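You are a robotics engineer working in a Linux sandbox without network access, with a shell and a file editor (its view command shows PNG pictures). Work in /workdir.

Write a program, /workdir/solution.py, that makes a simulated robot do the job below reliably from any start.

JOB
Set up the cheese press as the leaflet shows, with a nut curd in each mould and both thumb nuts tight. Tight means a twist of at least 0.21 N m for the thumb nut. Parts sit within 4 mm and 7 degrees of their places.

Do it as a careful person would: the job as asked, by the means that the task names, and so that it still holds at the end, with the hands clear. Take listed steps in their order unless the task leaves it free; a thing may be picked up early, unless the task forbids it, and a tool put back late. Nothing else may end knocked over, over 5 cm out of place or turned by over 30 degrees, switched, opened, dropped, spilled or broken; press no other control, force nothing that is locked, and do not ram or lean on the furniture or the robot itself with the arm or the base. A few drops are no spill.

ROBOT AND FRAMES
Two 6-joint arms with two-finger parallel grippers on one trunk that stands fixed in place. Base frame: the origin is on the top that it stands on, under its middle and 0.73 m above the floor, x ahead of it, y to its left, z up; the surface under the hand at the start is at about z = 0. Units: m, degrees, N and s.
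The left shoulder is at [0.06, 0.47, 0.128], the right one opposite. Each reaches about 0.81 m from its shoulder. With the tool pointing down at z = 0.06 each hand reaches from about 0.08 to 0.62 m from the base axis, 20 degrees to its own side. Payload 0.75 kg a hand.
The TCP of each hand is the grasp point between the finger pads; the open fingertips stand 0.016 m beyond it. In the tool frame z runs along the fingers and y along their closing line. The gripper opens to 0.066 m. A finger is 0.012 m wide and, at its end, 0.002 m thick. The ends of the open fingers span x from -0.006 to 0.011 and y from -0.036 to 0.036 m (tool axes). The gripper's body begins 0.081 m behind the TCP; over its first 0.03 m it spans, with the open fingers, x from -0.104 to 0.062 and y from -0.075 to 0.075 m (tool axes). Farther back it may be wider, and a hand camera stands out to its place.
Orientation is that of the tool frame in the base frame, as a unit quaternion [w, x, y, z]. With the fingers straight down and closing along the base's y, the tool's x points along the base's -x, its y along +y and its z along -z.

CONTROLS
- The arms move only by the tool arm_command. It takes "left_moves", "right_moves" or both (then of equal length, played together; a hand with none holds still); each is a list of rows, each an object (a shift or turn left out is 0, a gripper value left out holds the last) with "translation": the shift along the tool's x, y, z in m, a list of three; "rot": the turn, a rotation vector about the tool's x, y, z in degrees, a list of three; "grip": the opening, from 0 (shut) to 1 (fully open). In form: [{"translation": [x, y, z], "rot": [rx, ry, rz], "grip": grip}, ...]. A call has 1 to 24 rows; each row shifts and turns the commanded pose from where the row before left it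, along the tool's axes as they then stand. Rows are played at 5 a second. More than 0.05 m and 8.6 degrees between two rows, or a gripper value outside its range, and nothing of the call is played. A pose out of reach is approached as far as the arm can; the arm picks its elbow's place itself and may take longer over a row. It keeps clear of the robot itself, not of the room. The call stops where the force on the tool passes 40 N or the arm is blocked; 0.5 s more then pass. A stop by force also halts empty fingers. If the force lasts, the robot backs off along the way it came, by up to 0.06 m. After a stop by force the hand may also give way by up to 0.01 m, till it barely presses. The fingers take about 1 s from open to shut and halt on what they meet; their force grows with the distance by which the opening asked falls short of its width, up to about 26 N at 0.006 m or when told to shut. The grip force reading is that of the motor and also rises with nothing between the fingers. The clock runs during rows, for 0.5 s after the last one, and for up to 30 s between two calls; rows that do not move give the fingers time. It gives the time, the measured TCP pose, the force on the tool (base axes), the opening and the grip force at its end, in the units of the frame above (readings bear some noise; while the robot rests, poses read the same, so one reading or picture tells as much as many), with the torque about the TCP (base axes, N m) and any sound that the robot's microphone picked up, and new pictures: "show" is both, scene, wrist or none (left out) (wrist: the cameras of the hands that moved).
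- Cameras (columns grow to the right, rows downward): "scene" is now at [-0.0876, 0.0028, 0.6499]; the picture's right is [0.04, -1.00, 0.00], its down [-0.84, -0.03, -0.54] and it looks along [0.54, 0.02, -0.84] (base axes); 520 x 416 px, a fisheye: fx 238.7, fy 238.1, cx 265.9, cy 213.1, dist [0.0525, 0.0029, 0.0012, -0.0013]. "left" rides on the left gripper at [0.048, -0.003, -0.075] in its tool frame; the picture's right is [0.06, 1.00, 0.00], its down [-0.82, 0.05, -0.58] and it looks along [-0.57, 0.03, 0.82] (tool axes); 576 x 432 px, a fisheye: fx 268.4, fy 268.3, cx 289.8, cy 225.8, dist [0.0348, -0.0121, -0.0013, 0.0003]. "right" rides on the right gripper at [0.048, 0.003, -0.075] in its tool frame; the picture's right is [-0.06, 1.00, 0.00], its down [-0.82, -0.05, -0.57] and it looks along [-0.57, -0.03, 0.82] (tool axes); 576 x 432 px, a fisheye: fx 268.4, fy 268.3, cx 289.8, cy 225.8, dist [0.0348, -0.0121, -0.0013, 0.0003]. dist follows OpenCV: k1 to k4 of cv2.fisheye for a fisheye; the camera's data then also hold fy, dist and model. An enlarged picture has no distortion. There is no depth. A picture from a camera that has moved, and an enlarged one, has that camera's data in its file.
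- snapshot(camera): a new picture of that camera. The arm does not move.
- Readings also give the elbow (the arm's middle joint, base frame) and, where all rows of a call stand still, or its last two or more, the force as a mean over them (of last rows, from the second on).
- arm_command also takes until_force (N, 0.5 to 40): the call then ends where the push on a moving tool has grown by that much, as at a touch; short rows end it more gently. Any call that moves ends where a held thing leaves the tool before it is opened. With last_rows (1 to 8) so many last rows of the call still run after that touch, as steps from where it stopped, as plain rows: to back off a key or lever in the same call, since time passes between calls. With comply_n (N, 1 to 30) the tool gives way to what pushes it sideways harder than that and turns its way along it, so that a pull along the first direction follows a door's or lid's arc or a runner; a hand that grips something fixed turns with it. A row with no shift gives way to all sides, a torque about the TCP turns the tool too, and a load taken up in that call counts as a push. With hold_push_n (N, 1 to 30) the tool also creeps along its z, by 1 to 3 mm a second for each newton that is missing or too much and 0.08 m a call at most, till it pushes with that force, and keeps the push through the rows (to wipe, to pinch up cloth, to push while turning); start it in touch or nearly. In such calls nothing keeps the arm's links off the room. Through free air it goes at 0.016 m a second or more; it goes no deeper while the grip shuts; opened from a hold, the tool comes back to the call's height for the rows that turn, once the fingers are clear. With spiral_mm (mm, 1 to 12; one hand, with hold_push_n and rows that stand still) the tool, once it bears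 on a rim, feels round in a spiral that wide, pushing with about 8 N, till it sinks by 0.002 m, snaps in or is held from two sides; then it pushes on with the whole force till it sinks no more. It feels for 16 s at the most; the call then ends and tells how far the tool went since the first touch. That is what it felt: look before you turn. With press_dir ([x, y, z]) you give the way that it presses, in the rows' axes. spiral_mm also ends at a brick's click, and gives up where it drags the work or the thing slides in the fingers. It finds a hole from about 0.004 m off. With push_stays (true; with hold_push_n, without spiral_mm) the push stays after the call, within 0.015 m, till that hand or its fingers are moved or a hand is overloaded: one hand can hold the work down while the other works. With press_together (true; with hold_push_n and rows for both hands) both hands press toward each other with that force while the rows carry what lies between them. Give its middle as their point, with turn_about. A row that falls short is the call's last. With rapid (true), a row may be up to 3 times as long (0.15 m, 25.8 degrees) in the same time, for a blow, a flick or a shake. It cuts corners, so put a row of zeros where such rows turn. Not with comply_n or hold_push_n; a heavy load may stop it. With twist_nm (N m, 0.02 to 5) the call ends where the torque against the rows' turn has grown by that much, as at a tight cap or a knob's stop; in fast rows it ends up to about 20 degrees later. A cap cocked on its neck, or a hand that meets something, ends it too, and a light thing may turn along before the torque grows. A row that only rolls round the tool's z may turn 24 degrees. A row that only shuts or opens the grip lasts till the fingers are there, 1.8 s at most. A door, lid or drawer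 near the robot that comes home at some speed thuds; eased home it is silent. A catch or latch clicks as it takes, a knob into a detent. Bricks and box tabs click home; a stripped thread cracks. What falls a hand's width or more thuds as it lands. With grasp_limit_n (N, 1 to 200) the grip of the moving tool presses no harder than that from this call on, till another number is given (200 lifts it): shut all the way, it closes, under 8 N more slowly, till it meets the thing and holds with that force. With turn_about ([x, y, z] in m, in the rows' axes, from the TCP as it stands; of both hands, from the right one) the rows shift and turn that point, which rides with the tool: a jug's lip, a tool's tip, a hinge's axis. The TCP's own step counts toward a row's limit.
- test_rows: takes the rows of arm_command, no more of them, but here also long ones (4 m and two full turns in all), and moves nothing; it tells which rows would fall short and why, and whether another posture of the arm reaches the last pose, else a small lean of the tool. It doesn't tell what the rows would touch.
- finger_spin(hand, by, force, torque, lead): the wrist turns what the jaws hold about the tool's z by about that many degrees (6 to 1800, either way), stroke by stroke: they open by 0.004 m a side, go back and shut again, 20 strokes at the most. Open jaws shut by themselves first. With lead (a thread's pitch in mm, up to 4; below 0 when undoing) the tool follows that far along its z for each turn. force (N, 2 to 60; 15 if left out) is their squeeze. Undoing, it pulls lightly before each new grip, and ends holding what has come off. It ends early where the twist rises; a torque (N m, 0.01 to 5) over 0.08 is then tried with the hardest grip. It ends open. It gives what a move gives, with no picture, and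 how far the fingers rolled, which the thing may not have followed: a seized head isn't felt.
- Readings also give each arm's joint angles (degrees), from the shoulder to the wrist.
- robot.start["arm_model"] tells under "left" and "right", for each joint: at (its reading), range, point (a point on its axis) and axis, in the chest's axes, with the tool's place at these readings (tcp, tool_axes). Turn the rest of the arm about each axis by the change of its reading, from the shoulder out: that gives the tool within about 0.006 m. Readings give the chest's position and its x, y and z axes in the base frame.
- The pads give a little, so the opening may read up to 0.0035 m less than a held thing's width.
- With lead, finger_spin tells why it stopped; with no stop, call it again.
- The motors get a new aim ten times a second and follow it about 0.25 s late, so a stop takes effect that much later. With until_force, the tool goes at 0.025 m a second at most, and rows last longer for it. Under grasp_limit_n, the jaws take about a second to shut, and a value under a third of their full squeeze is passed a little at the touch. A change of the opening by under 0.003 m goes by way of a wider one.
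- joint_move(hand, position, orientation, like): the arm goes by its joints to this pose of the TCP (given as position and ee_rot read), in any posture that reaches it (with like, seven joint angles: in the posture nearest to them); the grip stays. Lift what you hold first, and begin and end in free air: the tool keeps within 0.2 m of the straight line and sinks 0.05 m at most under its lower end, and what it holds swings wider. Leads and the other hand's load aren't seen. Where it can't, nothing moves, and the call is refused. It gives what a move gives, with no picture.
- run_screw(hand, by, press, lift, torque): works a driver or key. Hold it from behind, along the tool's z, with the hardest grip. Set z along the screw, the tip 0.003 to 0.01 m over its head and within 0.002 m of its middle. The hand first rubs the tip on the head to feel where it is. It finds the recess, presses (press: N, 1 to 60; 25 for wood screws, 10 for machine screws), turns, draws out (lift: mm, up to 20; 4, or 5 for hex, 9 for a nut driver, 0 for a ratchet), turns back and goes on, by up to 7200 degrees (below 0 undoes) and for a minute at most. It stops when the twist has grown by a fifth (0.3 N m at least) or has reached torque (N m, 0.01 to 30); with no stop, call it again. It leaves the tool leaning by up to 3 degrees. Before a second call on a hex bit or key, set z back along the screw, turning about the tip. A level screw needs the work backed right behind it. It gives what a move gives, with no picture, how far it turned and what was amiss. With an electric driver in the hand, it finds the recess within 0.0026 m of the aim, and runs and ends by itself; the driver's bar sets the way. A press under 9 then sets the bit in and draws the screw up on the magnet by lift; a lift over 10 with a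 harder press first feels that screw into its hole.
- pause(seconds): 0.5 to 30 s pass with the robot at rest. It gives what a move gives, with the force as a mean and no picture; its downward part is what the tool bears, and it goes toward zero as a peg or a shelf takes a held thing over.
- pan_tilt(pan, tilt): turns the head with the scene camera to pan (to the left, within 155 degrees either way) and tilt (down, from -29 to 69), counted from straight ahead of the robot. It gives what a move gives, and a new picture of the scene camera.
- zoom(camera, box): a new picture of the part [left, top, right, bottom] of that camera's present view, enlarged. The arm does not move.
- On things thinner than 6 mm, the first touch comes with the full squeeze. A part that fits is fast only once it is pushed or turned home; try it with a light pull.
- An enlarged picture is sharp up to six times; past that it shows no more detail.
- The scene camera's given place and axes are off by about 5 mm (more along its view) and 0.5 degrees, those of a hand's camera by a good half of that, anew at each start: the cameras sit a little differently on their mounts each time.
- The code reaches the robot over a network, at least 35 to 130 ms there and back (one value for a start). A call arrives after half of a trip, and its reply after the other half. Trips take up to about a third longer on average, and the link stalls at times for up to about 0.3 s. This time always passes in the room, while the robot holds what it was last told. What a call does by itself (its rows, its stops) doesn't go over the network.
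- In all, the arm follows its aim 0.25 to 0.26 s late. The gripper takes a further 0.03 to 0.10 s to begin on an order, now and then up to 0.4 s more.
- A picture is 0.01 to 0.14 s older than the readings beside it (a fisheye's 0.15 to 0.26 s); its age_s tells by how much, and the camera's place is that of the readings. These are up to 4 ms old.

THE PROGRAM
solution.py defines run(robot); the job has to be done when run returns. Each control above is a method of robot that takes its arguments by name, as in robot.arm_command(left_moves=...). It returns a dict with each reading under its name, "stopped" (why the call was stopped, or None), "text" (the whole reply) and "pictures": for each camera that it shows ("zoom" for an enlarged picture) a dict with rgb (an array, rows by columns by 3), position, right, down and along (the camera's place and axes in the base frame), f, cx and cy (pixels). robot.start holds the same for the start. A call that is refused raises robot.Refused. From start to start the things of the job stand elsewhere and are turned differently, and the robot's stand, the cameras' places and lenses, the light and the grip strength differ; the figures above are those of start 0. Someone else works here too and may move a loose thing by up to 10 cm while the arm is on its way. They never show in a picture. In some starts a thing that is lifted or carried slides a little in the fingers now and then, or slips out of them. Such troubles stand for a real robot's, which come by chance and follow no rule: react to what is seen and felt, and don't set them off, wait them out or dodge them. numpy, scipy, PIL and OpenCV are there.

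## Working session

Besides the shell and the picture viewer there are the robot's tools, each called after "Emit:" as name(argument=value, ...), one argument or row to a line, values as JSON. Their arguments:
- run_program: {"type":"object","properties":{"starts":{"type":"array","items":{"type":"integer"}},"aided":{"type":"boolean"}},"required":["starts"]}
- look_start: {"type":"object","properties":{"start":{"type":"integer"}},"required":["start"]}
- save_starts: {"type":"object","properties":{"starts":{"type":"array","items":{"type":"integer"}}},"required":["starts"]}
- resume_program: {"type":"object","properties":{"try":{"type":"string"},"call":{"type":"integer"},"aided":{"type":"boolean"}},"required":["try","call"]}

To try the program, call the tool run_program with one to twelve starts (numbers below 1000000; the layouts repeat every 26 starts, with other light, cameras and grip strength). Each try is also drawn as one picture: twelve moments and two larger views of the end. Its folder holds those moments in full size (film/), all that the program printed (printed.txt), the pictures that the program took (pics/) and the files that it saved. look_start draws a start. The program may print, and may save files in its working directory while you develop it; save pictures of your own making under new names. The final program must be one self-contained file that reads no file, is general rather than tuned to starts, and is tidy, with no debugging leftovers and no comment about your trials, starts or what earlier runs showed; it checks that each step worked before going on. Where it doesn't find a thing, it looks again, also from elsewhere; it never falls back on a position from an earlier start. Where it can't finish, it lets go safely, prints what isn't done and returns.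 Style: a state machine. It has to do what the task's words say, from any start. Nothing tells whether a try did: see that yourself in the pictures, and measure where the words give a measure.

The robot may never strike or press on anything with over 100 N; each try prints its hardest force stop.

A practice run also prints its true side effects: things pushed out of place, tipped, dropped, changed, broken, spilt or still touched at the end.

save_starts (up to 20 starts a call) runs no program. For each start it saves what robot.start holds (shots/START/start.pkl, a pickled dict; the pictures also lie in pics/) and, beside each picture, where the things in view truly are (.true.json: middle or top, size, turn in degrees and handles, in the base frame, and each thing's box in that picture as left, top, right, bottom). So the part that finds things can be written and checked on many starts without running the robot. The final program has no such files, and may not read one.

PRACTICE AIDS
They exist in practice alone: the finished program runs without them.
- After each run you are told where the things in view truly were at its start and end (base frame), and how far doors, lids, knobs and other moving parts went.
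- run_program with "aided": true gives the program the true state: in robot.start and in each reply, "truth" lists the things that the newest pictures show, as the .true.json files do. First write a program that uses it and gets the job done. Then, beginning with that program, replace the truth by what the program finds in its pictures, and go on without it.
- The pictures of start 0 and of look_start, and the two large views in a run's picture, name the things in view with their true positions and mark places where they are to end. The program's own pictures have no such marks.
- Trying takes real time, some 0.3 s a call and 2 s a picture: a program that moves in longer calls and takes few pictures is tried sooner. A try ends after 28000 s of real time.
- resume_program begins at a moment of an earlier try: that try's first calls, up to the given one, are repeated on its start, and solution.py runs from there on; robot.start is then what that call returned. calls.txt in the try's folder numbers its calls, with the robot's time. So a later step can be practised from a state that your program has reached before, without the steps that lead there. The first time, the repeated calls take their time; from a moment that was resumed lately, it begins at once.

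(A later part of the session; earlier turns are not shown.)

```bash
cd /workdir && ls && wc -l src/* && cat src/1_geometry.py src/2_parts.py
```

```text
build.py
dev.py
exp
mont.py
pics
runs
shots
solution.py
src
start0
sub.py
v
  218 src/1_geometry.py
  134 src/2_parts.py
  312 src/3_vision.py
  334 src/4_table.py
  210 src/5_arm.py
  220 src/6_plan.py
  478 src/7_job.py
 1906 total
"""Sets up the nut cheese press: discs, moulds, curds, followers, cross bar, springs, thumb nuts.

The scene camera maps the table. The arms' readings are some degrees off, so each picture of a
hand's camera is fitted to that map, which tells where the hand truly is, and the part between the
fingers is measured in the same way. A state machine (class Job) takes the parts in the leaflet's
order and checks each step. Lengths are in m, angles in degrees, poses are 4 x 4 matrices.
"""
import contextlib
import copy
import itertools
from collections import Counter, namedtuple

import cv2
import numpy as np
from scipy import ndimage
from scipy.optimize import linprog
from scipy.spatial import cKDTree
from scipy.spatial.transform import Rotation

MM = 0.001
X, Y, Z = np.eye(3)


class Setback(Exception):
    """A step did not work; the message says what was seen or felt."""


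# ---------------------------------------------------------------- geometry

def norm(v):
    return np.linalg.norm(v, axis=-1)


def unit(v):
    v = np.asarray(v, float)
    return v / np.maximum(norm(v), 1e-12)[..., None]


def wrap(angle):
    return (angle + 180.0) % 360.0 - 180.0


def heading(v):
    return np.degrees(np.arctan2(v[1], v[0]))


def angle_between(a, b):
    return np.degrees(np.arctan2(norm(np.cross(a, b)), np.dot(a, b)))


def turn(vector):
    """The rotation matrix of a rotation vector."""
    return cv2.Rodrigues(np.radians(np.asarray(vector, float)))[0]


def turn_vector(matrix):
    return Rotation.from_matrix(matrix[:3, :3]).as_rotvec(degrees=True)


def swing(a, b):
    """The shortest rotation that takes direction a to direction b."""
    axis = np.cross(unit(a), unit(b))
    return turn(unit(axis if norm(axis) > 1e-9 else np.cross(a, [0.6, 0.8, 0])) * angle_between(a, b))


def frame(rotation=np.eye(3), place=(0, 0, 0)):
    pose = np.eye(4)
    pose[:3, :3], pose[:3, 3] = rotation, place
    return pose


def shifted(pose, by):
    return frame(pose[:3, :3], pose[:3, 3] + by)


def about(rotation, pivot):
    return frame(rotation, pivot - rotation @ pivot)


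def inverse(pose):
    return frame(pose[:3, :3].T, -pose[:3, :3].T @ pose[:3, 3])


def moved(pose, points):
    return np.asarray(points) @ pose[:3, :3].T + pose[:3, 3]


def ring(count):
    angles = np.arange(count) * 2 * np.pi / count
    return np.stack([np.cos(angles), np.sin(angles), 0 * angles], 1)


def ramp(value, zero, one):
    return np.clip((value - zero) / (one - zero), 0, 1)


# ---------------------------------------------------------------- shapes
# A shape gives its visible edges as rows of point, step along the edge and outward direction
# (zero at a crease), tells which sight lines it blocks, and has points on its skin.

def line_edge(a, b, outward):
    count = max(2, int(norm(b - a) / (2 * MM)))
    points = a + (np.arange(count)[:, None] + 0.5) / count * (b - a)
    return np.hstack([points, np.tile(np.r_[(b - a) / count, outward], (count, 1))])


def slab(start, step, low, high):
    """The stretch of start + t * step that lies between low and high."""
    step = np.where(np.abs(step) < 1e-12, 1e-12, step)
    a, b = (low - start) / step, (high - start) / step
    return np.minimum(a, b), np.maximum(a, b)


class Tube:
    """An upright cylinder or prism with a bore and bevelled ends; its measures are given in mm."""

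    def __init__(self, radius, low, high, bore=0, bevels=(0, 0), x=0, outside=True, sides=60):
        self.radius, self.low, self.high, self.bore = radius * MM, low * MM, high * MM, bore * MM
        self.bevels, self.centre, self.outside = np.array(bevels) * MM, X * x * MM, outside
        self.radial = ring(60)
        self.facets = np.repeat(unit(self.radial.reshape(sides, -1, 3).sum(1)), 60 // sides, axis=0)

    def corners(self):
        """Radius, height, the normals (radial, up) of the faces that meet, and if it is a crease."""
        for radius, side in [(self.radius, 1)] * self.outside + [(self.bore, -1)] * bool(self.bore):
            for height, up, bevel in zip((self.low, self.high), (-1, 1), self.bevels):
                if bevel:
                    yield radius, height - up * bevel, (side, 0), (side, up), up > 0
                    yield radius - side * bevel, height, (side, up), (0, up), False
                else:
                    yield radius, height, (side, 0), (0, up), True

    def edges(self, eye):
        eye = eye - self.centre
        rows = []
        for radius, height, first, second, crease in self.corners():
            radial = self.facets if first[0] > 0 else self.radial
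            points = radius * self.radial / (self.radial * radial).sum(1, keepdims=True) + height * Z
            normals = [n[0] * radial + n[1] * Z for n in (first, second)]
            facing = [((eye - points) * n).sum(1) > 0 for n in normals]
            outline = facing[0] ^ facing[1]
            step = np.cross(Z, radial) * radius * 2 * np.pi / len(radial)
            row = np.hstack([points, step, sum(normals) * outline[:, None]])
            rows.append(row[outline | (facing[0] & crease)])
        facing = self.outside & (self.facets @ eye > self.radius)
        for index in np.flatnonzero(facing != np.roll(facing, 1)):
            out = unit(self.facets[index] + self.facets[index - 1])
            corner = out * self.radius / (out @ self.facets[index])
            rows.append(line_edge(corner + (self.low + self.bevels[0]) * Z,
                                  corner + (self.high - self.bevels[1]) * Z, out))
        return np.vstack(rows) + np.r_[self.centre, np.zeros(6)]

    def blocks(self, eye, points):
        start, step = eye - self.centre, points - eye
        a, b = (step[:, :2] ** 2).sum(1) + 1e-15, step[:, :2] @ start[:2]

        def within(radius):
            root = np.sqrt(np.maximum(b * b - a * (start[:2] @ start[:2] - radius ** 2), 0))
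            return (-b - root) / a, (-b + root) / a

        skin = 0.15 * MM
        enter, leave = slab(start[2], step[:, 2], self.low + self.bevels[0] + skin,
                            self.high - self.bevels[1] - skin)
        outer = within(self.radius - skin)
        enter = np.maximum(np.maximum(enter, outer[0]), 0)
        leave = np.minimum(np.minimum(leave, outer[1]), 1)
        inner = within(self.bore + skin)
        return (enter < leave) & ~((inner[0] <= enter) & (leave <= inner[1]))

    def skin(self):
        levels = np.linspace(self.low, self.high, 2 + int((self.high - self.low) / (10 * MM)))
        rim = self.radius * ring(16 if self.radius > 10 * MM else 6)
        return np.vstack([self.centre + rim + level * Z for level in levels])


class Block:
    """A box that stands on z = 0; its measures are given in mm. Unless `whole`, only its top is seen."""

    def __init__(self, length, width, height, rounding=0, whole=False):
        self.half = np.array([length, width, 0]) * MM / 2
        self.height, self.rounding, self.whole = height * MM, rounding * MM, whole

    def edges(self, eye):
        rows = []
        for out in (X, Y, -X, -Y):
            along = np.cross(Z, out)
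            along = along * (abs(along @ self.half) - 2 * self.rounding)
            middle = out * self.half + self.height * Z - 0.3 * self.rounding * (out + Z)
            facing = (eye - middle) @ out > 0
            rows.append(line_edge(middle - along, middle + along, out * (not facing)))
            if facing and self.whole:
                middle = middle - (self.height - 0.6 * self.rounding) * Z
                rows.append(line_edge(middle - along, middle + along, -Z))
        return np.vstack(rows)

    def blocks(self, eye, points):
        skin = 0.3 * self.rounding + 0.15 * MM
        enter, leave = slab(eye, points - eye, skin - self.half, self.half + self.height * Z - skin)
        return np.maximum(enter.max(1), 0) < np.minimum(leave.min(1), 1)

    def skin(self):
        spans = [np.linspace(-h, h, 2 + int(h / (6 * MM))) for h in self.half[:2]]
        return np.array([(x, y, self.height) for x in spans[0] for y in spans[1]])


class Wires:
    """Fixed straight edges, each as start, end and outward direction."""

    def __init__(self, lines):
        self.rows = np.vstack([line_edge(*line) for line in lines])

    def edges(self, eye):
        return self.rows

    def blocks(self, eye, points):
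        return np.zeros(len(points), bool)


# ---------------------------------------------------------------- the parts

PLATE, PIN_X, ROD_X, ROD_TOP = 16, 41, 100, 146  # measures of the press base, mm
BOARD_TOP = 10 * MM

SHAPES = {
    "trunk": [Tube(40, 0, 400)],
    "flange": [Tube(62, 0, 25)],
    "pedestal": [Tube(100, 0, 15), Tube(65, 0, 170)],
    "board": [Block(720, 320, 10, rounding=2)],
    "leaflet": [Block(432, 326, 1)],
    "base": [Block(250, 90, PLATE, rounding=1.5)]
    + [Tube(4, PLATE, PLATE + 8, bevels=(0, 1), x=side * PIN_X) for side in (-1, 1)]
    + [Tube(4, PLATE, ROD_TOP, bevels=(0, 1.2), x=side * ROD_X) for side in (-1, 1)],
    "disc": [Tube(24, 0, 10, bore=4.7, bevels=(1, 1))],
    "mould": [Tube(29, 0, 50, bore=25, bevels=(1, 1))],
    "curd": [Tube(23, 0, 28, bevels=(2, 2))],
    "follower": [Tube(24.2, 0, 10, bevels=(1, 0)), Tube(12, 10, 36, bevels=(0, 0.8))],
    "bar": [Block(240, 30, 12, rounding=0.5, whole=True)]
    + [Tube(12, 0, 12, bore=4.5, x=side * ROD_X, outside=False) for side in (-1, 1)],
    "spring": [Tube(8.3, 0, 24, bore=6.5, bevels=(1, 1))],
    "nut": [Tube(8.5, 0, 5, bore=4.3), Tube(15.6, 5, 16, bore=4.3, bevels=(0.9, 0.9), sides=10)],
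}

# In mm: the width at the grip, the grip's height on the part, the seat along the base and above its
# underside, the height at which the part meets what guides it, and how far off it may then be.
# `guide` names the part on which it is centred.
Part = namedtuple("Part", "width grip x seat entry play guide")
PARTS = {
    "disc": Part(48, 5.5, PIN_X, PLATE, PLATE + 8, 1.2, None),
    "mould": Part(58, 35, PIN_X, PLATE, PLATE + 10, 1.4, "disc"),
    "curd": Part(46, 21, PIN_X, PLATE + 10, PLATE + 50, 1.5, "mould"),
    "follower": Part(24, 23, PIN_X, PLATE + 38, PLATE + 50, 1.3, "mould"),
    "bar": Part(30, 5.5, 0, PLATE + 74, ROD_TOP, 1.1, None),
    "spring": Part(17, 16, ROD_X, PLATE + 86, ROD_TOP, 1.4, None),
    "nut": Part(31, 6.5, ROD_X, ROD_TOP - 11.7, ROD_TOP, 1.1, None),
}
ONE_WAY_UP = ("follower", "nut")  # the other parts are alike at both ends
SIDE_TILTS = {"follower": [115], "bar": []}  # of a part that lies on its side, if not 90 degrees
STEPS = [(kind, end) for kind in PARTS for end in ((0,) if kind == "bar" else (-1, 1))]


def goes_over(upper, lower):
    return STEPS.index(upper) > STEPS.index(lower) and upper[1] * lower[1] >= 0


class Thing:
    """A part and its pose; the origin is the middle of its underside, z is its axis."""

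    def __init__(self, kind, pose, shapes=None):
        self.kind, self.pose, self.shapes = kind, pose, shapes or SHAPES[kind]

    @property
    def foot(self):
        return self.pose[:3, 3]

    @property
    def axis(self):
        return self.pose[:3, 2]

    @property
    def height(self):
        return max(s.high if isinstance(s, Tube) else s.height for s in self.shapes)

    @property
    def middle(self):
        return self.foot + self.axis * self.height / 2

    def at(self, pose):
        return Thing(self.kind, pose, self.shapes)

    def flipped(self):
        return self.at(self.pose @ about(turn(Y * 180), Z * self.height / 2))

    def ways_up(self):
        """The part and, if it is alike at both ends, the same part with its ends exchanged."""
        return [self] if self.kind in ONE_WAY_UP else [self, self.flipped()]

    def skin(self):
        return moved(self.pose, np.vstack([shape.skin() for shape in self.shapes]))

    def core(self):
        """Points a little under the skin."""
        return self.middle + 0.9 * (self.skin() - self.middle)

    def edges(self, eye):
        rows = np.vstack([shape.edges(moved(inverse(self.pose), eye)) for shape in self.shapes])
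        rows = (rows.reshape(-1, 3) @ self.pose[:3, :3].T).reshape(-1, 9)
        return rows + np.r_[self.foot, np.zeros(6)]

    def blocks(self, eye, points):
        back = inverse(self.pose)
        eye, points = moved(back, eye), moved(back, points)
        return np.any([shape.blocks(eye, points) for shape in self.shapes], axis=0)


# ---------------------------------------------------------------- the gripper
# Points of a finger in mm: x and z in the tool frame, y outward from its tip.

FINGER_EDGES = [((-2.0, 0.26, 14), (-25.1, 6.7, -50), (-1, 0, 0)),
                ((9.3, 3.75, 14), (17.6, 22.0, -28), (1, 1, 0))]
FINGER_BLADE = [(-2, 0, 16), (9, 0, 16), (9, 3, 16), (-29, 7, -58), (-29, 28, -58), (20, 5, -40), (20, 27, -40)]
FINGER_ROOT = [(x, y, z) for y in (6, 29)
               for x, z in ((20, -39), (29, -46), (31, -55), (22, -80), (-22, -80), (-22, -58))]
# Boxes round the gripper, as low and high corner in mm: those of a finger, and those of its body.
FINGER_BOXES = [((-3, 0, 10), (10, 5, 16)), ((-7, 0, 0), (12, 10, 10)), ((-13, 1, -15), (15, 16, 0)),
                ((-18, 3, -30), (18, 23, -15)), ((-29, 4, -81), (31, 29, -30))]
BODY_BOXES = [((-22, -75, -111), (22, 75, -81)), ((20, -24, -130), (75, 24, -73)),
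              ((-106, -28, -150), (-20, 28, -96)), ((-35, -35, -235), (35, 35, -111))]


def finger_points(points, side, opening):
    return (np.array(points) * MM + Y * opening / 2) * [1, side, 1]


def finger_edges(opening):
    return Wires([(*finger_points((a, b), side, opening), np.array(out) * [1, side, 1])
                  for side in (-1, 1) for a, b, out in FINGER_EDGES])


def gripper_boxes(opening):
    fingers = [np.sort(finger_points(FINGER_BOXES, side, opening), axis=1) for side in (-1, 1)]
    return np.vstack([*fingers, np.array(BODY_BOXES) * MM])


def mask_fingers(view, tool, opening):
    for side, lump in itertools.product((-1, 1), (FINGER_BLADE, FINGER_ROOT)):
        corners = moved(tool, finger_points(lump, side, opening))
        points = np.vstack([np.linspace(a, b, 6) for a, b in itertools.combinations(corners, 2)])
        hull = cv2.convexHull(np.int32(view.project(points)))
        cv2.fillConvexPoly(view.usable, hull, 0)
        cv2.polylines(view.usable, [hull], True, 0, 5)
```

```bash
cd /workdir && cat src/3_vision.py
```

```text
# ---------------------------------------------------------------- pictures

# Colours as logarithms of brightness, of red over green and of green over blue, counted from the
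# board's, with the things that show them.
PALETTE = [("board", 0, 0, 0), ("board", -0.7, 0.02, 0), ("table", 0.36, 0.28, 0.08), ("table", -0.4, 0.32, 0.11),
           ("cloth mould", 0.2, 0.2, 0.03), ("cloth", -0.3, 0.75, -0.02), ("cloth", 0.1, 0.42, -0.04),
           ("base leaflet mould spring nut", 0.35, 0.17, -0.07), ("base leaflet mould spring nut", -0.7, 0.16, -0.1),
           ("disc", 0, -0.29, -0.47), ("curd", 0.7, 0.22, 0.15), ("curd", 0.1, 0.29, 0.28),
           ("follower", -0.12, 0.47, 0.29), ("bar", -0.55, 0.5, 0.1)]


def tones(rgb):
    return np.log(rgb + 12) @ np.float32([(1 / 3, 1, 0), (1 / 3, -1, 1), (1 / 3, 0, -1)])


def nearest_colours(rgb, green):
    """The numbers of the palette's colours, given the board's tones in that camera."""
    weights = np.float32([0.1, 1, 1])
    palette = np.float32([entry[1:] for entry in PALETTE]) * weights
    return ((tones(rgb) - green) * weights @ palette.T - (palette ** 2).sum(1) / 2).argmax(-1)


def coloured_like(kind, numbers):
    return np.array([kind in entry[0] for entry in PALETTE])[numbers]


class View:
    """A picture with the lens and the pose of its camera.

    `green` holds the board's tones in that camera, and `usable` masks the pixels to trust.
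    """

    def __init__(self, picture, camera=None, green=None):
        self.camera, self.image, self.green = camera, np.float32(picture["rgb"]), green
        axes = np.array([picture["right"], picture["down"], picture["along"]]).T
        self.pose = self.given = frame(Rotation.from_matrix(axes).as_matrix(), picture["position"])
        self.focal = np.array([picture["f"], picture.get("fy", picture["f"])])
        self.centre = np.array([picture["cx"], picture["cy"]])
        self.size = np.array(self.image.shape[1::-1])
        self.usable = np.ones(self.image.shape[:2], np.uint8)
        self.angles = np.radians(np.linspace(0, 85, 851))
        self.radii = np.tan(self.angles)
        if picture.get("model") == "fisheye":
            self.radii = self.angles * np.polyval([*picture["dist"][::-1], 1], self.angles ** 2)
            rows, columns = np.indices(self.usable.shape)
            self.usable[np.hypot(columns - self.centre[0], rows - self.centre[1]) > 0.48 * self.size[0]] = 0

    @property
    def eye(self):
        return self.pose[:3, 3]

    def project(self, points):
        local = moved(inverse(self.pose), points)
        radius = np.interp(np.arctan2(norm(local[..., :2]), local[..., 2]), self.angles, self.radii)
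        return self.centre + self.focal * unit(local[..., :2]) * radius[..., None]

    def rays(self, pixels):
        flat = (np.asarray(pixels) - self.centre) / self.focal
        angle = np.interp(norm(flat), self.radii, self.angles)[..., None]
        return np.concatenate([unit(flat) * np.sin(angle), np.cos(angle)], -1) @ self.pose[:3, :3].T

    def on_level(self, pixels, height):
        rays = self.rays(pixels)
        return self.eye + rays * ((height - self.eye[2]) / np.minimum(rays[..., 2:], -1e-3))

    def shows(self, pixels):
        inside = np.all((pixels > 2) & (pixels < self.size - 3), axis=-1)
        index = np.int32(np.clip(pixels + 0.5, 0, self.size - 1))
        return inside & (self.usable[index[..., 1], index[..., 0]] > 0)

    def sees(self, points, things):
        return self.shows(self.project(points)) & ~np.any([thing.blocks(self.eye, points) for thing in things], axis=0)

    def zoom(self, robot, pixel):
        """A new picture round a pixel, six times enlarged, from this view's camera as it stands."""
        half = self.size[0] // 12 + 1
        middle = np.int32(np.clip(pixel, half, self.size - half))
        box = [*(middle - half).tolist(), *(middle + half).tolist()]
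        view = View(robot.zoom(camera=self.camera, box=box)["pictures"]["zoom"], green=self.green)
        view.pose = self.pose @ inverse(self.given) @ view.given
        return view

    def colours(self, pixels, blur=0):
        image = cv2.GaussianBlur(self.image, (0, 0), blur) if blur else self.image
        return cv2.remap(image, np.float32(pixels), None, cv2.INTER_LINEAR, borderMode=cv2.BORDER_REPLICATE)


class Chart:
    """The table as seen from one place, cell by cell: its colours, and the cells that no known thing explains."""

    CELL = 1.5 * MM
    POINTS = np.mgrid[-0.09:0.69:CELL, -0.72:0.72:CELL, BOARD_TOP:1].transpose(1, 2, 3, 0)[:, :, 0]

    def __init__(self, wide, closeups=()):
        self.views, self.eye = list(closeups) or [wide], wide.eye
        rgb, sharp = np.zeros((2, *self.POINTS.shape), np.float32)
        self.open = np.zeros(rgb.shape[:2], bool)
        for view in [wide, *closeups]:
            coarse = np.float32(view.project(self.POINTS[::4, ::4] + 1.5 * self.CELL * (X + Y)))
            pixels = cv2.resize(coarse, None, fx=4, fy=4)[:len(rgb), :rgb.shape[1]]
            shown = cv2.remap(view.usable, pixels, None, cv2.INTER_NEAREST) > 0
            rgb[shown], sharp[shown] = view.colours(pixels, blur=1.2)[shown], view.colours(pixels)[shown]
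            self.open |= shown
        if wide.green is None:
            hues = tones(rgb[self.open][::7])
            for view in [wide, *closeups]:
                view.green = np.median(hues[np.abs(hues[:, 1] - np.percentile(hues[:, 1], 10)) < 0.05], axis=0)
        self.numbers, self.tones = nearest_colours(rgb, wide.green), tones(rgb)
        self.roughness = cv2.GaussianBlur(np.abs(tones(sharp) - self.tones)[..., 0], (0, 0), 2)
        self.shown = self.open.copy()

    def reopened(self, earlier):
        """This chart, in which nothing explains what has changed since an earlier one from the same place."""
        chart = copy.copy(self)
        if earlier and norm(earlier.eye - self.eye) < 2 * MM:
            changed = self.shown & earlier.shown & (norm((self.tones - earlier.tones) * [1, 2, 2]) > 0.2)
            chart.open = self.open | ndimage.binary_closing(ndimage.binary_opening(changed), iterations=3)
        return chart

    def cells(self, points):
        rays = points - self.eye
        spots = self.eye + rays * (BOARD_TOP - self.eye[2]) / np.minimum(rays[..., 2:], -MM)
        return np.int32(np.round((spots - self.POINTS[0, 0])[..., :2] / self.CELL))

    def window(self, low, high):
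        return tuple(slice(*np.clip((a, b), 0, size)) for a, b, size in zip(low, high, self.open.shape))

    def outline(self, thing):
        """A window of cells round a thing, and those in it that the thing covers."""
        cells = self.cells(thing.skin())
        window = self.window(cells.min(0) - 12, cells.max(0) + 12)
        behind = self.eye + 1.3 * (self.POINTS[window] - self.eye)
        return window, thing.blocks(self.eye, behind.reshape(-1, 3)).reshape(behind.shape[:2])

    def explain(self, thing):
        window, covered = self.outline(thing)
        if covered.any():
            self.open[window] &= ~ndimage.binary_dilation(covered)

    def hides(self, thing):
        window, covered = self.outline(thing)
        return (covered & self.open[window]).sum() <= 0.6 * covered.sum()

    def matches(self, thing, reach, count=1):
        """The places within reach where a thing's colour fills its outline and ends there, as score and thing."""
        window, covered = self.outline(thing)
        if not covered.any():
            return [(0.0, thing)]
        low, high = np.array([(s.start, s.stop) for s in window]).T
        steps = int(reach / self.CELL)
        around = self.window(low - steps, high + steps)
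        known = np.float32(self.open[around])
        alike = coloured = known * coloured_like(thing.kind, self.numbers[around])
        if thing.kind == "spring":
            alike = (0.3 * known + 0.7 * coloured) * ramp(self.roughness[around], 0.02, 0.05)

        def share(marked, cells):
            hits, seen = (cv2.matchTemplate(image, np.float32(cells), cv2.TM_CCORR) for image in (marked, known))
            return hits / np.maximum(0.8 * seen + 0.2 * cells.sum(), 1)

        scores = share(alike, covered) - share(coloured, ndimage.binary_dilation(covered, iterations=3) & ~covered)
        found = []
        for _ in range(count):
            peak = np.unravel_index(scores.argmax(), scores.shape)
            shift = (np.add(peak, [s.start for s in around]) - low) * self.CELL
            shift *= (self.eye[2] - thing.middle[2]) / (self.eye[2] - BOARD_TOP) if thing.kind in PARTS else 1
            found.append((float(scores[peak]), thing.at(shifted(thing.pose, np.r_[shift, 0]))))
            cv2.circle(scores, (int(peak[1]), int(peak[0])), int(np.sqrt(covered.sum())), -1.0, -1)
        return found


def colour_match(views, part, others):
    """The share of a part that shows its colour, as far as it is in sight."""
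    points, others = part.core(), [other for other in others if other is not part]
    samples = [view.colours(view.project(points)[None])[0, view.sees(points, others)] for view in views]
    numbers = np.hstack([nearest_colours(rgb, view.green) for rgb, view in zip(samples, views)])
    return (coloured_like(part.kind, numbers).sum() + 1) / (len(numbers) + 2)


def coil_match(views, spring, others):
    """How well the stripes in the pictures run along the coils of a spring, from -1 to 1."""
    rings = np.vstack([(ring(24) * radius + Z * height) * MM for radius in (6.4, 8.4) for height in range(2, 23, 2)])
    points, ahead = moved(spring.pose, rings), moved(spring.pose @ frame(turn(Z)), rings)
    changes = np.zeros((0, 2))
    for view in views:
        pixels = view.project(points)
        along = unit(view.project(ahead) - pixels)
        steps = np.stack([along[:, ::-1] * [1, -1], along], 1)
        change = tones(view.colours(pixels[:, None] + steps)) - tones(view.colours(pixels[:, None] - steps))
        changes = np.vstack([changes, np.abs(change[view.sees(points, [spring, *others]), :, 0])])
    across, along = changes.sum(0)
    return (across - along) / (across + along + 0.05 * len(changes) + 1)


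# ---------------------------------------------------------------- fitting shapes to pictures

class Probes:
    """Points on the visible edges of things, each with the picture's edges found across it."""

    PEAKS = 5

    def __init__(self, view, things, others, pivot, spread, spacing):
        edges = np.vstack([thing.edges(view.eye) for thing in things])
        pixels = view.project(edges[:, :3])
        along = view.project(edges[:, :3] + edges[:, 3:6] / 2) - view.project(edges[:, :3] - edges[:, 3:6] / 2)
        keep = view.shows(pixels)
        keep &= np.diff(np.cumsum(norm(along) * keep) // spacing, prepend=0) > 0
        for thing in [*things, *others]:
            keep[keep] = ~thing.blocks(view.eye, edges[keep, :3])
        edges, pixels, along = edges[keep], pixels[keep], unit(along[keep])
        points = edges[:, :3]
        normals = along[:, ::-1] * [1, -1]
        slope = np.stack([((view.project(points + axis * 1e-4) - pixels) * normals).sum(1) / 1e-4
                          for axis in (X, Y, Z)], 1)
        self.pixels, self.normals = pixels, normals
        self.slopes = np.hstack([slope, np.radians(np.cross(points - pivot, slope))]) @ spread
        self.offsets = self.strengths = np.zeros((0, self.PEAKS))
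        if len(points):
            self.search(view, along)

    def search(self, view, along):
        reach = int(np.clip(3 * np.percentile(norm(self.slopes), 80) + 4, 7, 60))
        steps = np.arange(-reach, reach + 1.0)
        lines = self.pixels[:, None] + steps[:, None] * self.normals[:, None]
        colours = np.mean([view.colours(lines + s * along[:, None]) for s in (-1.5, 0, 1.5)], axis=0)
        mean = ndimage.gaussian_filter1d(colours, 1.0, axis=1)
        change = ndimage.gaussian_filter1d(colours, 0.8, axis=1, order=1)
        shade = (change * unit(mean + 1)).sum(2)
        hue = np.sqrt(np.maximum((change ** 2).sum(2) - shade ** 2, 0))
        contrast = np.hypot(shade, 3 * hue)
        left, middle, right = contrast[:, :-2], contrast[:, 1:-1], contrast[:, 2:]
        sharp = (contrast - 0.7 * ndimage.grey_opening(contrast, size=(1, 7))) / (norm(mean) + 40)
        strength = (sharp ** 2 / (sharp ** 2 + 0.025 ** 2) * view.shows(lines))[:, 1:-1]
        strength *= (middle > left) & (middle >= right)
        offset = steps[1:-1] + 0.5 * (left - right) / np.minimum(left - 2 * middle + right, -1e-6)
        best = np.argsort(-strength, axis=1)[:, :self.PEAKS]
        self.offsets = np.clip(np.take_along_axis(offset, best, 1), -99, 99)
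        self.strengths = np.take_along_axis(strength, best, 1)


def leeway(shift, tilt, axes=np.eye(3)):
    """How far a pose may be off: shifts (mm) along and turns about the given axes."""
    sizes = np.r_[np.ones(3) * shift * MM, np.ones(3) * tilt]
    return np.kron(np.eye(2), axes[:3, :3]) * sizes


def sliding(shift, yaw):
    return leeway([shift, shift, 0.001], [0.001, 0.001, yaw])


class Fit:
    """The rigid motion that lays the edges of `things` onto those in the views.

    `spread` (see leeway) says how far they may be off, turning about `pivot`; `others` may hide
    them. `support` is the share of their edges that was found, `variance` what is left of the spread.
    """

    def __init__(self, views, things, spread, pivot, others=(), starts=40, spacing=5):
        random = np.random.default_rng(0)
        state = np.zeros(6)
        for share, count in ((1, starts), (0.25, starts // 4), (0.05, 1)):
            motion = self.motion_of(spread @ state, pivot)
            placed = [thing.at(motion @ thing.pose) for thing in things]
            probes = [Probes(v, placed, others, moved(motion, pivot), spread * share, spacing) for v in views]
            slopes, offsets, strengths = (np.vstack([getattr(p, name) for p in probes])
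                                          for name in ("slopes", "offsets", "strengths"))
            self.count = len(slopes)
            if self.count < 8:
                self.motion, self.support, self.variance = np.eye(4), 0.0, spread @ spread.T
                return
            trials = random.normal(size=(max(count, 1), 6)) * share
            trials[0] = 0
            step, found, stiffness = self.settle(slopes / share, offsets, strengths, state, trials,
                                                 max(1.5, 0.6 * np.median(norm(slopes))))
            state = state + step
        self.motion = self.motion_of(spread @ state, pivot)
        self.support = float(found.mean())
        self.variance = spread @ np.linalg.inv(stiffness) @ spread.T

    def move_cameras(self, views):
        """Takes the things to be where the map has them, and the cameras to be off."""
        for view in views:
            view.pose = inverse(self.motion) @ view.pose

    @staticmethod
    def motion_of(change, pivot):
        return shifted(about(turn(change[3:]), pivot), change[:3])

    @staticmethod
    def settle(slopes, offsets, strengths, state, trials, widest):
        """Draws each trial toward the nearest edges, ever more narrowly, and keeps the best."""
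        products = (slopes[:, :, None] * slopes[:, None]).reshape(-1, 36)
        for width in [*np.geomspace(widest, 0.7, 8), 0.7, 0.7]:
            gaps = offsets - (trials @ slopes.T)[..., None]
            near = strengths * np.exp(-0.5 * np.minimum((gaps / width) ** 2, 50))
            pull = near / (near.sum(2, keepdims=True) + 0.2) / (2 * width ** 2)
            stiffness = (pull.sum(2) @ products).reshape(-1, 6, 6) + np.eye(6)
            force = (pull * gaps).sum(2) @ slopes - state - trials
            trials = trials + np.linalg.solve(stiffness, force[..., None])[..., 0]
        found = (strengths * np.exp(-0.5 * np.minimum(gaps ** 2, 50))).max(2)
        best = np.argmax(found.sum(1) - ((state + trials) ** 2).sum(1))
        return trials[best], found[best], stiffness[best]


def fitted(views, thing, spread, pivot, others, starts):
    """The fit of one thing, and the thing as fitted. A nut is tried in several turns, for its facets."""
    guesses = [thing.at(thing.pose @ frame(turn(Z * yaw))) for yaw in range(0, 36, 6 if thing.kind == "nut" else 36)]
    fits = [(Fit(views, [guess], spread, pivot, others, starts), guess) for guess in guesses]
    fit, guess = max(fits, key=lambda pair: pair[0].support)
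    return fit, guess.at(fit.motion @ guess.pose)
```

```bash
cd /workdir && cat src/4_table.py
```

```text
# ---------------------------------------------------------------- the map of the table

Sighting = namedtuple("Sighting", "score thing")
LIKELY, CERTAIN = 1.0, 1.35  # scores of a sighting: up to 1 for its edges and up to 1 for its colour


def best_of(sightings, count=1):
    return sorted(itertools.starmap(Sighting, sightings), key=lambda sighting: -sighting.score)[:count]


class Table:
    """What is known of the room: board, press base, leaflet, the loose parts and the seated ones."""

    def __init__(self, robot, arms):
        self.robot = robot
        self.fixtures = [Thing("flange", frame())]
        self.fixtures += [Thing("pedestal", frame(place=arm.shoulder * [1, 1, 0])) for arm in arms]
        self.board = self.base = self.leaflet = self.overview = None
        self.chart = self.chart_at_grasp = None
        self.loose, self.seated = [], {}
        self.doubtful = set()  # the steps whose parts may or may not be in their seats
        self.refuted = []  # the loose parts that were not as they seemed
        self.astray = set()  # the kinds of which a part has gone astray, and may now rest in any way
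        self.side_views = []  # from the resting hands, to confirm such a part

    @property
    def open_steps(self):
        return [step for step in STEPS if step not in self.seated]

    def next_up(self):
        """The open steps of the kind that comes next, and the loose parts of that kind."""
        kinds = [kind for kind, _ in self.open_steps[:1]]
        return ([step for step in self.open_steps if step[0] in kinds],
                [part for part in self.loose if part.kind in kinds])

    def skipped(self):
        """The open steps that would have to go under a part that is seated."""
        return [step for step in self.open_steps if any(goes_over(later, step) for later in self.seated)]

    def foreseen(self, kind):
        """The table as it will be when the parts of a kind have their turn."""
        later, earlier = copy.copy(self), list(PARTS)[:list(PARTS).index(kind)]
        later.seated = {step: Thing(step[0], self.seat(step)) for step in STEPS if step[0] in earlier} | self.seated
        later.loose = [part for part in self.loose if part.kind not in earlier]
        return later

    @property
    def press(self):
        return [self.base, *self.seated.values()]

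    @property
    def things(self):
        return [self.board, *self.press, *self.loose]

    def beyond(self, thing, points):
        """How far points lie outside the outline of the board or the base; below zero inside it."""
        gaps = np.abs(moved(inverse(thing.pose), points)[..., :2]) - thing.shapes[0].half[:2]
        return norm(np.maximum(gaps, 0)) + np.minimum(gaps.max(-1), 0)

    def ground(self, points, margin=0.0):
        height = BOARD_TOP * (self.beyond(self.board, points) < margin)
        plate = points[..., 2] - moved(inverse(self.base.pose), points)[..., 2] + PLATE * MM
        return np.where(self.beyond(self.base, points) < margin, plate, height)

    def obstacles(self, without=()):
        things = [Thing("trunk", frame()), *self.fixtures, self.leaflet, *self.press, *self.loose]
        return np.vstack([thing.skin() for thing in things if thing not in without])

    def guides(self, step):
        return [thing for key, thing in self.seated.items() if key == (PARTS[step[0]].guide, step[1])]

    def seat(self, step):
        """The pose at which a part belongs; what goes over a disc or into a mould follows that."""
        kind, end = step
        place = np.array([end * PARTS[kind].x, 0, PARTS[kind].seat]) * MM
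        for guide in self.guides(step):
            place[:2] = moved(inverse(self.base.pose), guide.foot)[:2]
        return self.base.pose @ frame(place=place)

    # Finding things

    def survey(self):
        """Maps everything anew with the scene camera."""
        wide = View(self.robot.pan_tilt(pan=0, tilt=57)["pictures"]["scene"], "scene")
        if self.overview:
            wide.pose = self.overview.pose @ inverse(self.overview.given) @ wide.given
        self.read(wide, self.closeups(wide, (0.17, 0.4), 120))

    def closeups(self, wide, distances, half_width):
        return [wide.zoom(self.robot, wide.project(X * x) + (column, 0))
                for x in distances for column in range(-half_width, half_width + 1, 80)]

    def whole_chart(self):
        """The scene camera's chart of the table out to its edges."""
        return Chart(self.overview, self.closeups(self.overview, (0, 0.17, 0.4), 200))

    def read(self, wide, closeups):
        if not self.overview:
            self.board = self.find_board(Chart(wide, closeups))
            fit = Fit(closeups, [self.board], leeway([6, 6, 9], 0.6), wide.eye, starts=60, spacing=10)
            if fit.support < 0.3:
                raise Setback("the prep board is not to be seen")
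            fit.move_cameras([wide, *closeups])
        self.overview = wide
        self.chart = chart = Chart(wide, closeups)
        self.board = self.refined(chart, self.board, sliding(2, 0.3)).thing
        self.find_base(chart)
        self.find_leaflet(chart)
        self.check_seats(chart)
        for thing in [*self.fixtures, self.leaflet, *self.press]:
            chart.explain(thing)
        for kind in ("bar", "disc", "curd", "follower", "mould", "spring", "nut"):
            self.find_loose(chart, kind)

    def look_for(self, kind, chart):
        """Adds what a further picture shows of a missing part."""
        if self.doubtful:
            self.check_seats(chart)
        for thing in [*self.fixtures, self.leaflet, *self.press, *self.loose]:
            chart.explain(thing)
        self.astray.add(kind)
        self.find_loose(chart, kind)

    def take(self, part, step):
        self.loose.remove(part)
        self.doubtful |= {step} - {None}
        self.chart_at_grasp = self.chart

    def refute(self, part):
        self.loose.remove(part)
        self.refuted.append(part)
        self.astray.add(part.kind)

    def refined(self, chart, thing, spread, starts=12):
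        others = [other for other in self.things if other and other.kind != thing.kind]
        views = chart.views + self.side_views * (thing.kind in self.astray)
        fit, thing = fitted(views, thing, spread, thing.middle if thing.kind in PARTS else thing.foot, others, starts)
        return Sighting(fit.support, thing)

    @staticmethod
    def find_board(chart):
        patches, count = ndimage.label(ndimage.binary_opening(coloured_like("board", chart.numbers), iterations=2))
        if not count:
            raise Setback("the prep board is not to be seen")
        sizes = np.bincount(patches[patches > 0])
        middle, sides, yaw = cv2.minAreaRect(np.float32(chart.POINTS[sizes[patches] > sizes.max() / 20][:, :2]))
        return Thing("board", frame(turn(Z * (yaw + 90 * (sides[0] < sides[1]))), (*middle, 0)))

    def find_leaflet(self, chart):
        """The leaflet leans back on its stand behind the board; the arms have to keep clear of it."""
        behind = self.board.pose[:3, 1] * np.sign(self.board.pose[0, 1])
        leaning = frame(turn(Z * (heading(behind) - 90)) @ turn(X * 54.7)) @ frame(place=SHAPES["leaflet"][0].half * Y)
        guesses = [frame(turn(Z * yaw), self.board.foot + 0.21 * behind) @ leaning for yaw in range(-4, 5, 2)]
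        (_, self.leaflet), = best_of(chart.matches(Thing("leaflet", pose), 0.12)[0] for pose in guesses)

    def find_base(self, chart):
        """Follows the base with all that is on it; where it fits poorly, looks for a better place."""
        score, base = self.refined(chart, self.base, sliding(1.5, 0.7)) if self.base else (0, None)
        if score < 0.65:
            (score, base), = best_of([(score + 0.05, base), self.scan_for_base(chart)])
        if score < 0.35:
            raise Setback("the press base is not to be seen")
        self.base = self.base or base
        ends = frame(turn(Z * 180 * (base.pose[:3, 0] @ self.base.pose[:3, 0] < 0)))
        motion = base.pose @ ends @ inverse(self.base.pose)
        for thing in self.press:
            thing.pose = motion @ thing.pose

    def scan_for_base(self, chart):
        place = self.board.foot + BOARD_TOP * Z
        plates = [Thing("base", frame(turn(Z * yaw), place), SHAPES["base"][:1]) for yaw in range(0, 180, 4)]
        hints = best_of((chart.matches(plate, 0.4)[0] for plate in plates), 3)
        level, = best_of(self.refined(chart, Thing("base", hint.pose), sliding(3, 2), 40) for _, hint in hints)
        if self.beyond(self.board, level.thing.skin()).max() < 10 * MM:
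            return level
        dipped = self.dipped(chart, level.thing)
        return dipped if angle_between(Z, dipped.thing.axis) > 0.4 else level

    def dipped(self, chart, base):
        """Fits a base that juts over an edge of the board: it may dip toward that edge, about its far side."""
        points = moved(inverse(self.board.pose), base.skin())
        out = max((X, Y, -X, -Y), key=lambda side: (points @ side).max() - abs(side @ self.board.shapes[0].half))
        out = self.board.pose[:3, :3] @ out
        hinge = base.foot + out * (((base.skin() - base.foot) @ out).min() + 20 * MM)
        fit = Fit(chart.views, [base], leeway([2, 2, 0.1], [0.05, 1, 0.6], turn(Z * heading(out))), hinge, starts=60)
        return Sighting(fit.support, base.at(fit.motion @ base.pose))

    def check_seats(self, chart):
        """Follows the seated parts within their play, and looks whether they are really there."""
        for step in [step for step in STEPS[::-1] if step in self.seated or step in self.doubtful]:
            if step in self.seated and any(goes_over(later, step) for later in self.doubtful):
                continue
            part, spread = Thing(step[0], self.seat(step)), sliding(0.7, 0.1)
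            known = self.seated.pop(step, part)
            if part.kind == "nut":
                part, spread = known, leeway([0.2, 0.2, 1], 0.1)
            fit, part = fitted(chart.views, part, spread, part.middle, self.things, starts=12)
            coloured = colour_match(chart.views, part, self.things) > 0.4
            if coloured and fit.support > (0.3 if part.kind == "curd" else 0.45):
                self.doubtful.discard(step)
            elif fit.count > 60 and fit.support < 0.3:
                self.doubtful.add(step)
            if step not in self.doubtful:
                self.seated[step] = part if fit.support > 0.5 else known

    def find_loose(self, chart, kind):
        """Finds the parts of a kind that are not seated. One that is hidden now is taken to be where it was seen."""
        count = sum(step[0] == kind for step in self.open_steps)
        known = [part for part in self.loose if part.kind == kind]
        self.loose = [part for part in self.loose if part.kind != kind]
        found = [Sighting(LIKELY, part) if chart.hides(part) else self.rated(chart, part, 0.7) for part in known]
        if sum(score > CERTAIN for score, _ in found) < count:
            found = [(score + 0.2, part) for score, part in found if score >= LIKELY] + self.scan(chart, kind)
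        for score, part in best_of(found, len(found)):
            if score >= LIKELY and count and all(norm(part.middle - other.middle) > 15 * MM for other in self.loose):
                self.loose.append(part)
                chart.explain(part)
                count -= 1

    def scan(self, chart, kind):
        """Sightings of a kind of part anywhere in a chart."""
        count = 4
        if kind in self.astray:
            count, chart = 8, chart.reopened(self.chart_at_grasp)
            for part in [part for part in self.press if part.kind == kind]:
                chart.explain(part)
        samples = [part.at(shifted(part.pose, self.board.foot + BOARD_TOP * Z)) for part in upright(kind, 4)]
        hints = best_of((match for sample in samples for match in chart.matches(sample, 0.7, count)), count)
        return [self.identify(chart, hint) for score, hint in hints if score > 0.15]

    def rated(self, chart, guess, doubt):
        """A part fitted near a guess, with how well its edges and its colour agree with the pictures."""
        support, part = self.refined(chart, guess, resting_leeway(guess, doubt, chart.eye))
        if part.kind == "spring":
            support += 3 * coil_match(chart.views, part, self.things) - 0.7
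        if part.kind in self.astray:
            support -= self.denial(part)
        refuted = sum(norm(part.middle - other.middle) < 6 * MM and angle_between(part.axis, other.axis) < 10
                      for other in self.refuted)
        return Sighting(support + chart.matches(part, 0)[0][0] - 0.1 * (part.axis[2] < 0.99) - 0.2 * refuted, part)

    def denial(self, part):
        """How strongly it speaks against a sighting that it lacks its colour from aside, or reaches into the press."""
        colour = colour_match(self.side_views, part, self.things) if self.side_views else 1
        inside = np.any([thing.blocks(part.middle, part.core()) for thing in self.press], axis=0)
        return max(0.5 - colour, 0) + inside.mean()

    def identify(self, chart, hint):
        """How a part rests near the place of a hint: standing, lying, or propped on something."""
        best = Sighting(0.0, hint)
        _, hint = chart.matches(hint, 0.025)[0]
        for guesses, doubt, handicap in self.postures(chart, hint):
            (score, part), = best_of(self.rated(chart, guess, doubt) for guess in guesses)
            best, = best_of([best, (score - handicap, part)])
            if best.score > CERTAIN + 0.2 * (hint.kind in self.astray):
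                break
        return best

    def postures(self, chart, hint):
        """Groups of ways to rest about there, the usual ones first, each with a doubt in mm and a handicap."""
        def likeliest(parts, shift=0, count=4):
            matches = [chart.matches(part.at(shifted(part.pose, shift)), 0.012)[0] for part in parts]
            return [part for _, part in best_of(matches, count)]

        place, astray = np.r_[hint.middle[:2], self.ground(hint.middle)], hint.kind in self.astray
        standing = likeliest(self.standing(hint))
        standing += [part.flipped() for part in standing if astray and part.kind in ONE_WAY_UP]
        yield standing, 1.5, 0
        if hint.kind != "bar":
            yield likeliest(toppled(hint.kind, 15), place), 1.5, 0
        if astray:
            guesses, props = standing + likeliest(propped(hint), place, 10), cKDTree(self.obstacles())
            sight = (chart.eye - hint.middle) / (chart.eye - hint.middle)[2]
            raised = [part.at(shifted(part.pose, sight * rise * MM)) for part in guesses for rise in range(12, 130, 12)]
            raised = [part for part in raised if props.query(part.skin())[0].min() < 6 * MM]
            yield sorted(guesses + raised, key=self.denial)[:24], 4, 0.12

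    def standing(self, hint):
        """The ways in which a part stands on its underside about there: on the lowest plane over the ground."""
        flat = frame(hint.pose[:3, :3], hint.foot * [1, 1, 0])
        if hint.kind == "bar":
            sole = np.mgrid[-1:1:60j, -1:1:10j, 0:1].reshape(3, -1).T * hint.shapes[0].half @ flat[:3, :3].T
        else:
            sole = np.vstack([ring(24) * share * tube.radius + tube.low * Z
                              for tube in hint.shapes for share in np.linspace(0.05, 0.95, 10)])
        planes = []
        for nudge in np.vstack([0 * X, ring(4) * 6 * MM]):
            foot = flat[:3, 3] + nudge
            ground = self.ground(foot + sole)
            plane = Z * ground[0]
            if np.ptp(ground) > MM:
                plane = linprog(Z, -sole * [1, 1, 0] - Z, sole[:, 2] - ground, bounds=(None, None)).x
            if all(norm((plane - other) * [0.03, 0.03, 1]) > 2 * MM for other in planes):
                planes.append(plane)
                rotation = swing(Z, Z - plane * [1, 1, 0]) @ flat[:3, :3]
                if hint.kind != "bar":
                    rotation = turn(Z * heading(-plane)) @ turn(Y * angle_between(Z, rotation[:, 2]))
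                yield hint.at(frame(rotation, foot + plane * Z))


def tilted(kind, tilts, yaws):
    """A part that rests over the origin, in each of these attitudes."""
    parts = [Thing(kind, frame(turn(Z * yaw) @ turn(Y * tilt))) for tilt in tilts for yaw in yaws]
    return [part.at(shifted(part.pose, -np.r_[part.middle[:2], part.skin()[:, 2].min()])) for part in parts]


def upright(kind, yaw_step):
    return tilted(kind, [0], range(0, 180, yaw_step if kind == "bar" else 180))


def toppled(kind, yaw_step):
    return tilted(kind, SIDE_TILTS.get(kind, [90]), range(0, 360 if kind in ONE_WAY_UP else 180, yaw_step))


def propped(hint):
    if hint.kind == "bar":
        return tilted("bar", range(-24, 25, 5), heading(hint.pose[:3, 0]) + np.arange(-16, 17, 4))
    return tilted(hint.kind, range(16, 170 if hint.kind in ONE_WAY_UP else 90, 21), range(0, 360, 24))


def resting_leeway(part, shift, eye):
    """How far a resting part may be off its supposed pose, given a doubt in mm about its place.

    With a great doubt it may rest on anything, and so be nearer to the eye that saw it or farther off.
    """
    if shift > 3:
        return leeway([2, 2, shift], 3 if part.kind == "bar" else 7, swing(Z, eye - part.middle))
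    if abs(part.axis[2]) > 0.9995:
        return leeway([shift, shift, 0.2], [0.1, 0.1, shift])
    if any(abs(angle_between(Z, part.axis) - tilt) < 2 for tilt in SIDE_TILTS.get(part.kind, [90])):
        return leeway([shift, shift, 0.3], [0.5, 0.5, 4 * shift])
    return leeway([shift, shift, 0.5], shift * (0.7 if part.kind == "bar" else 1.5))
```

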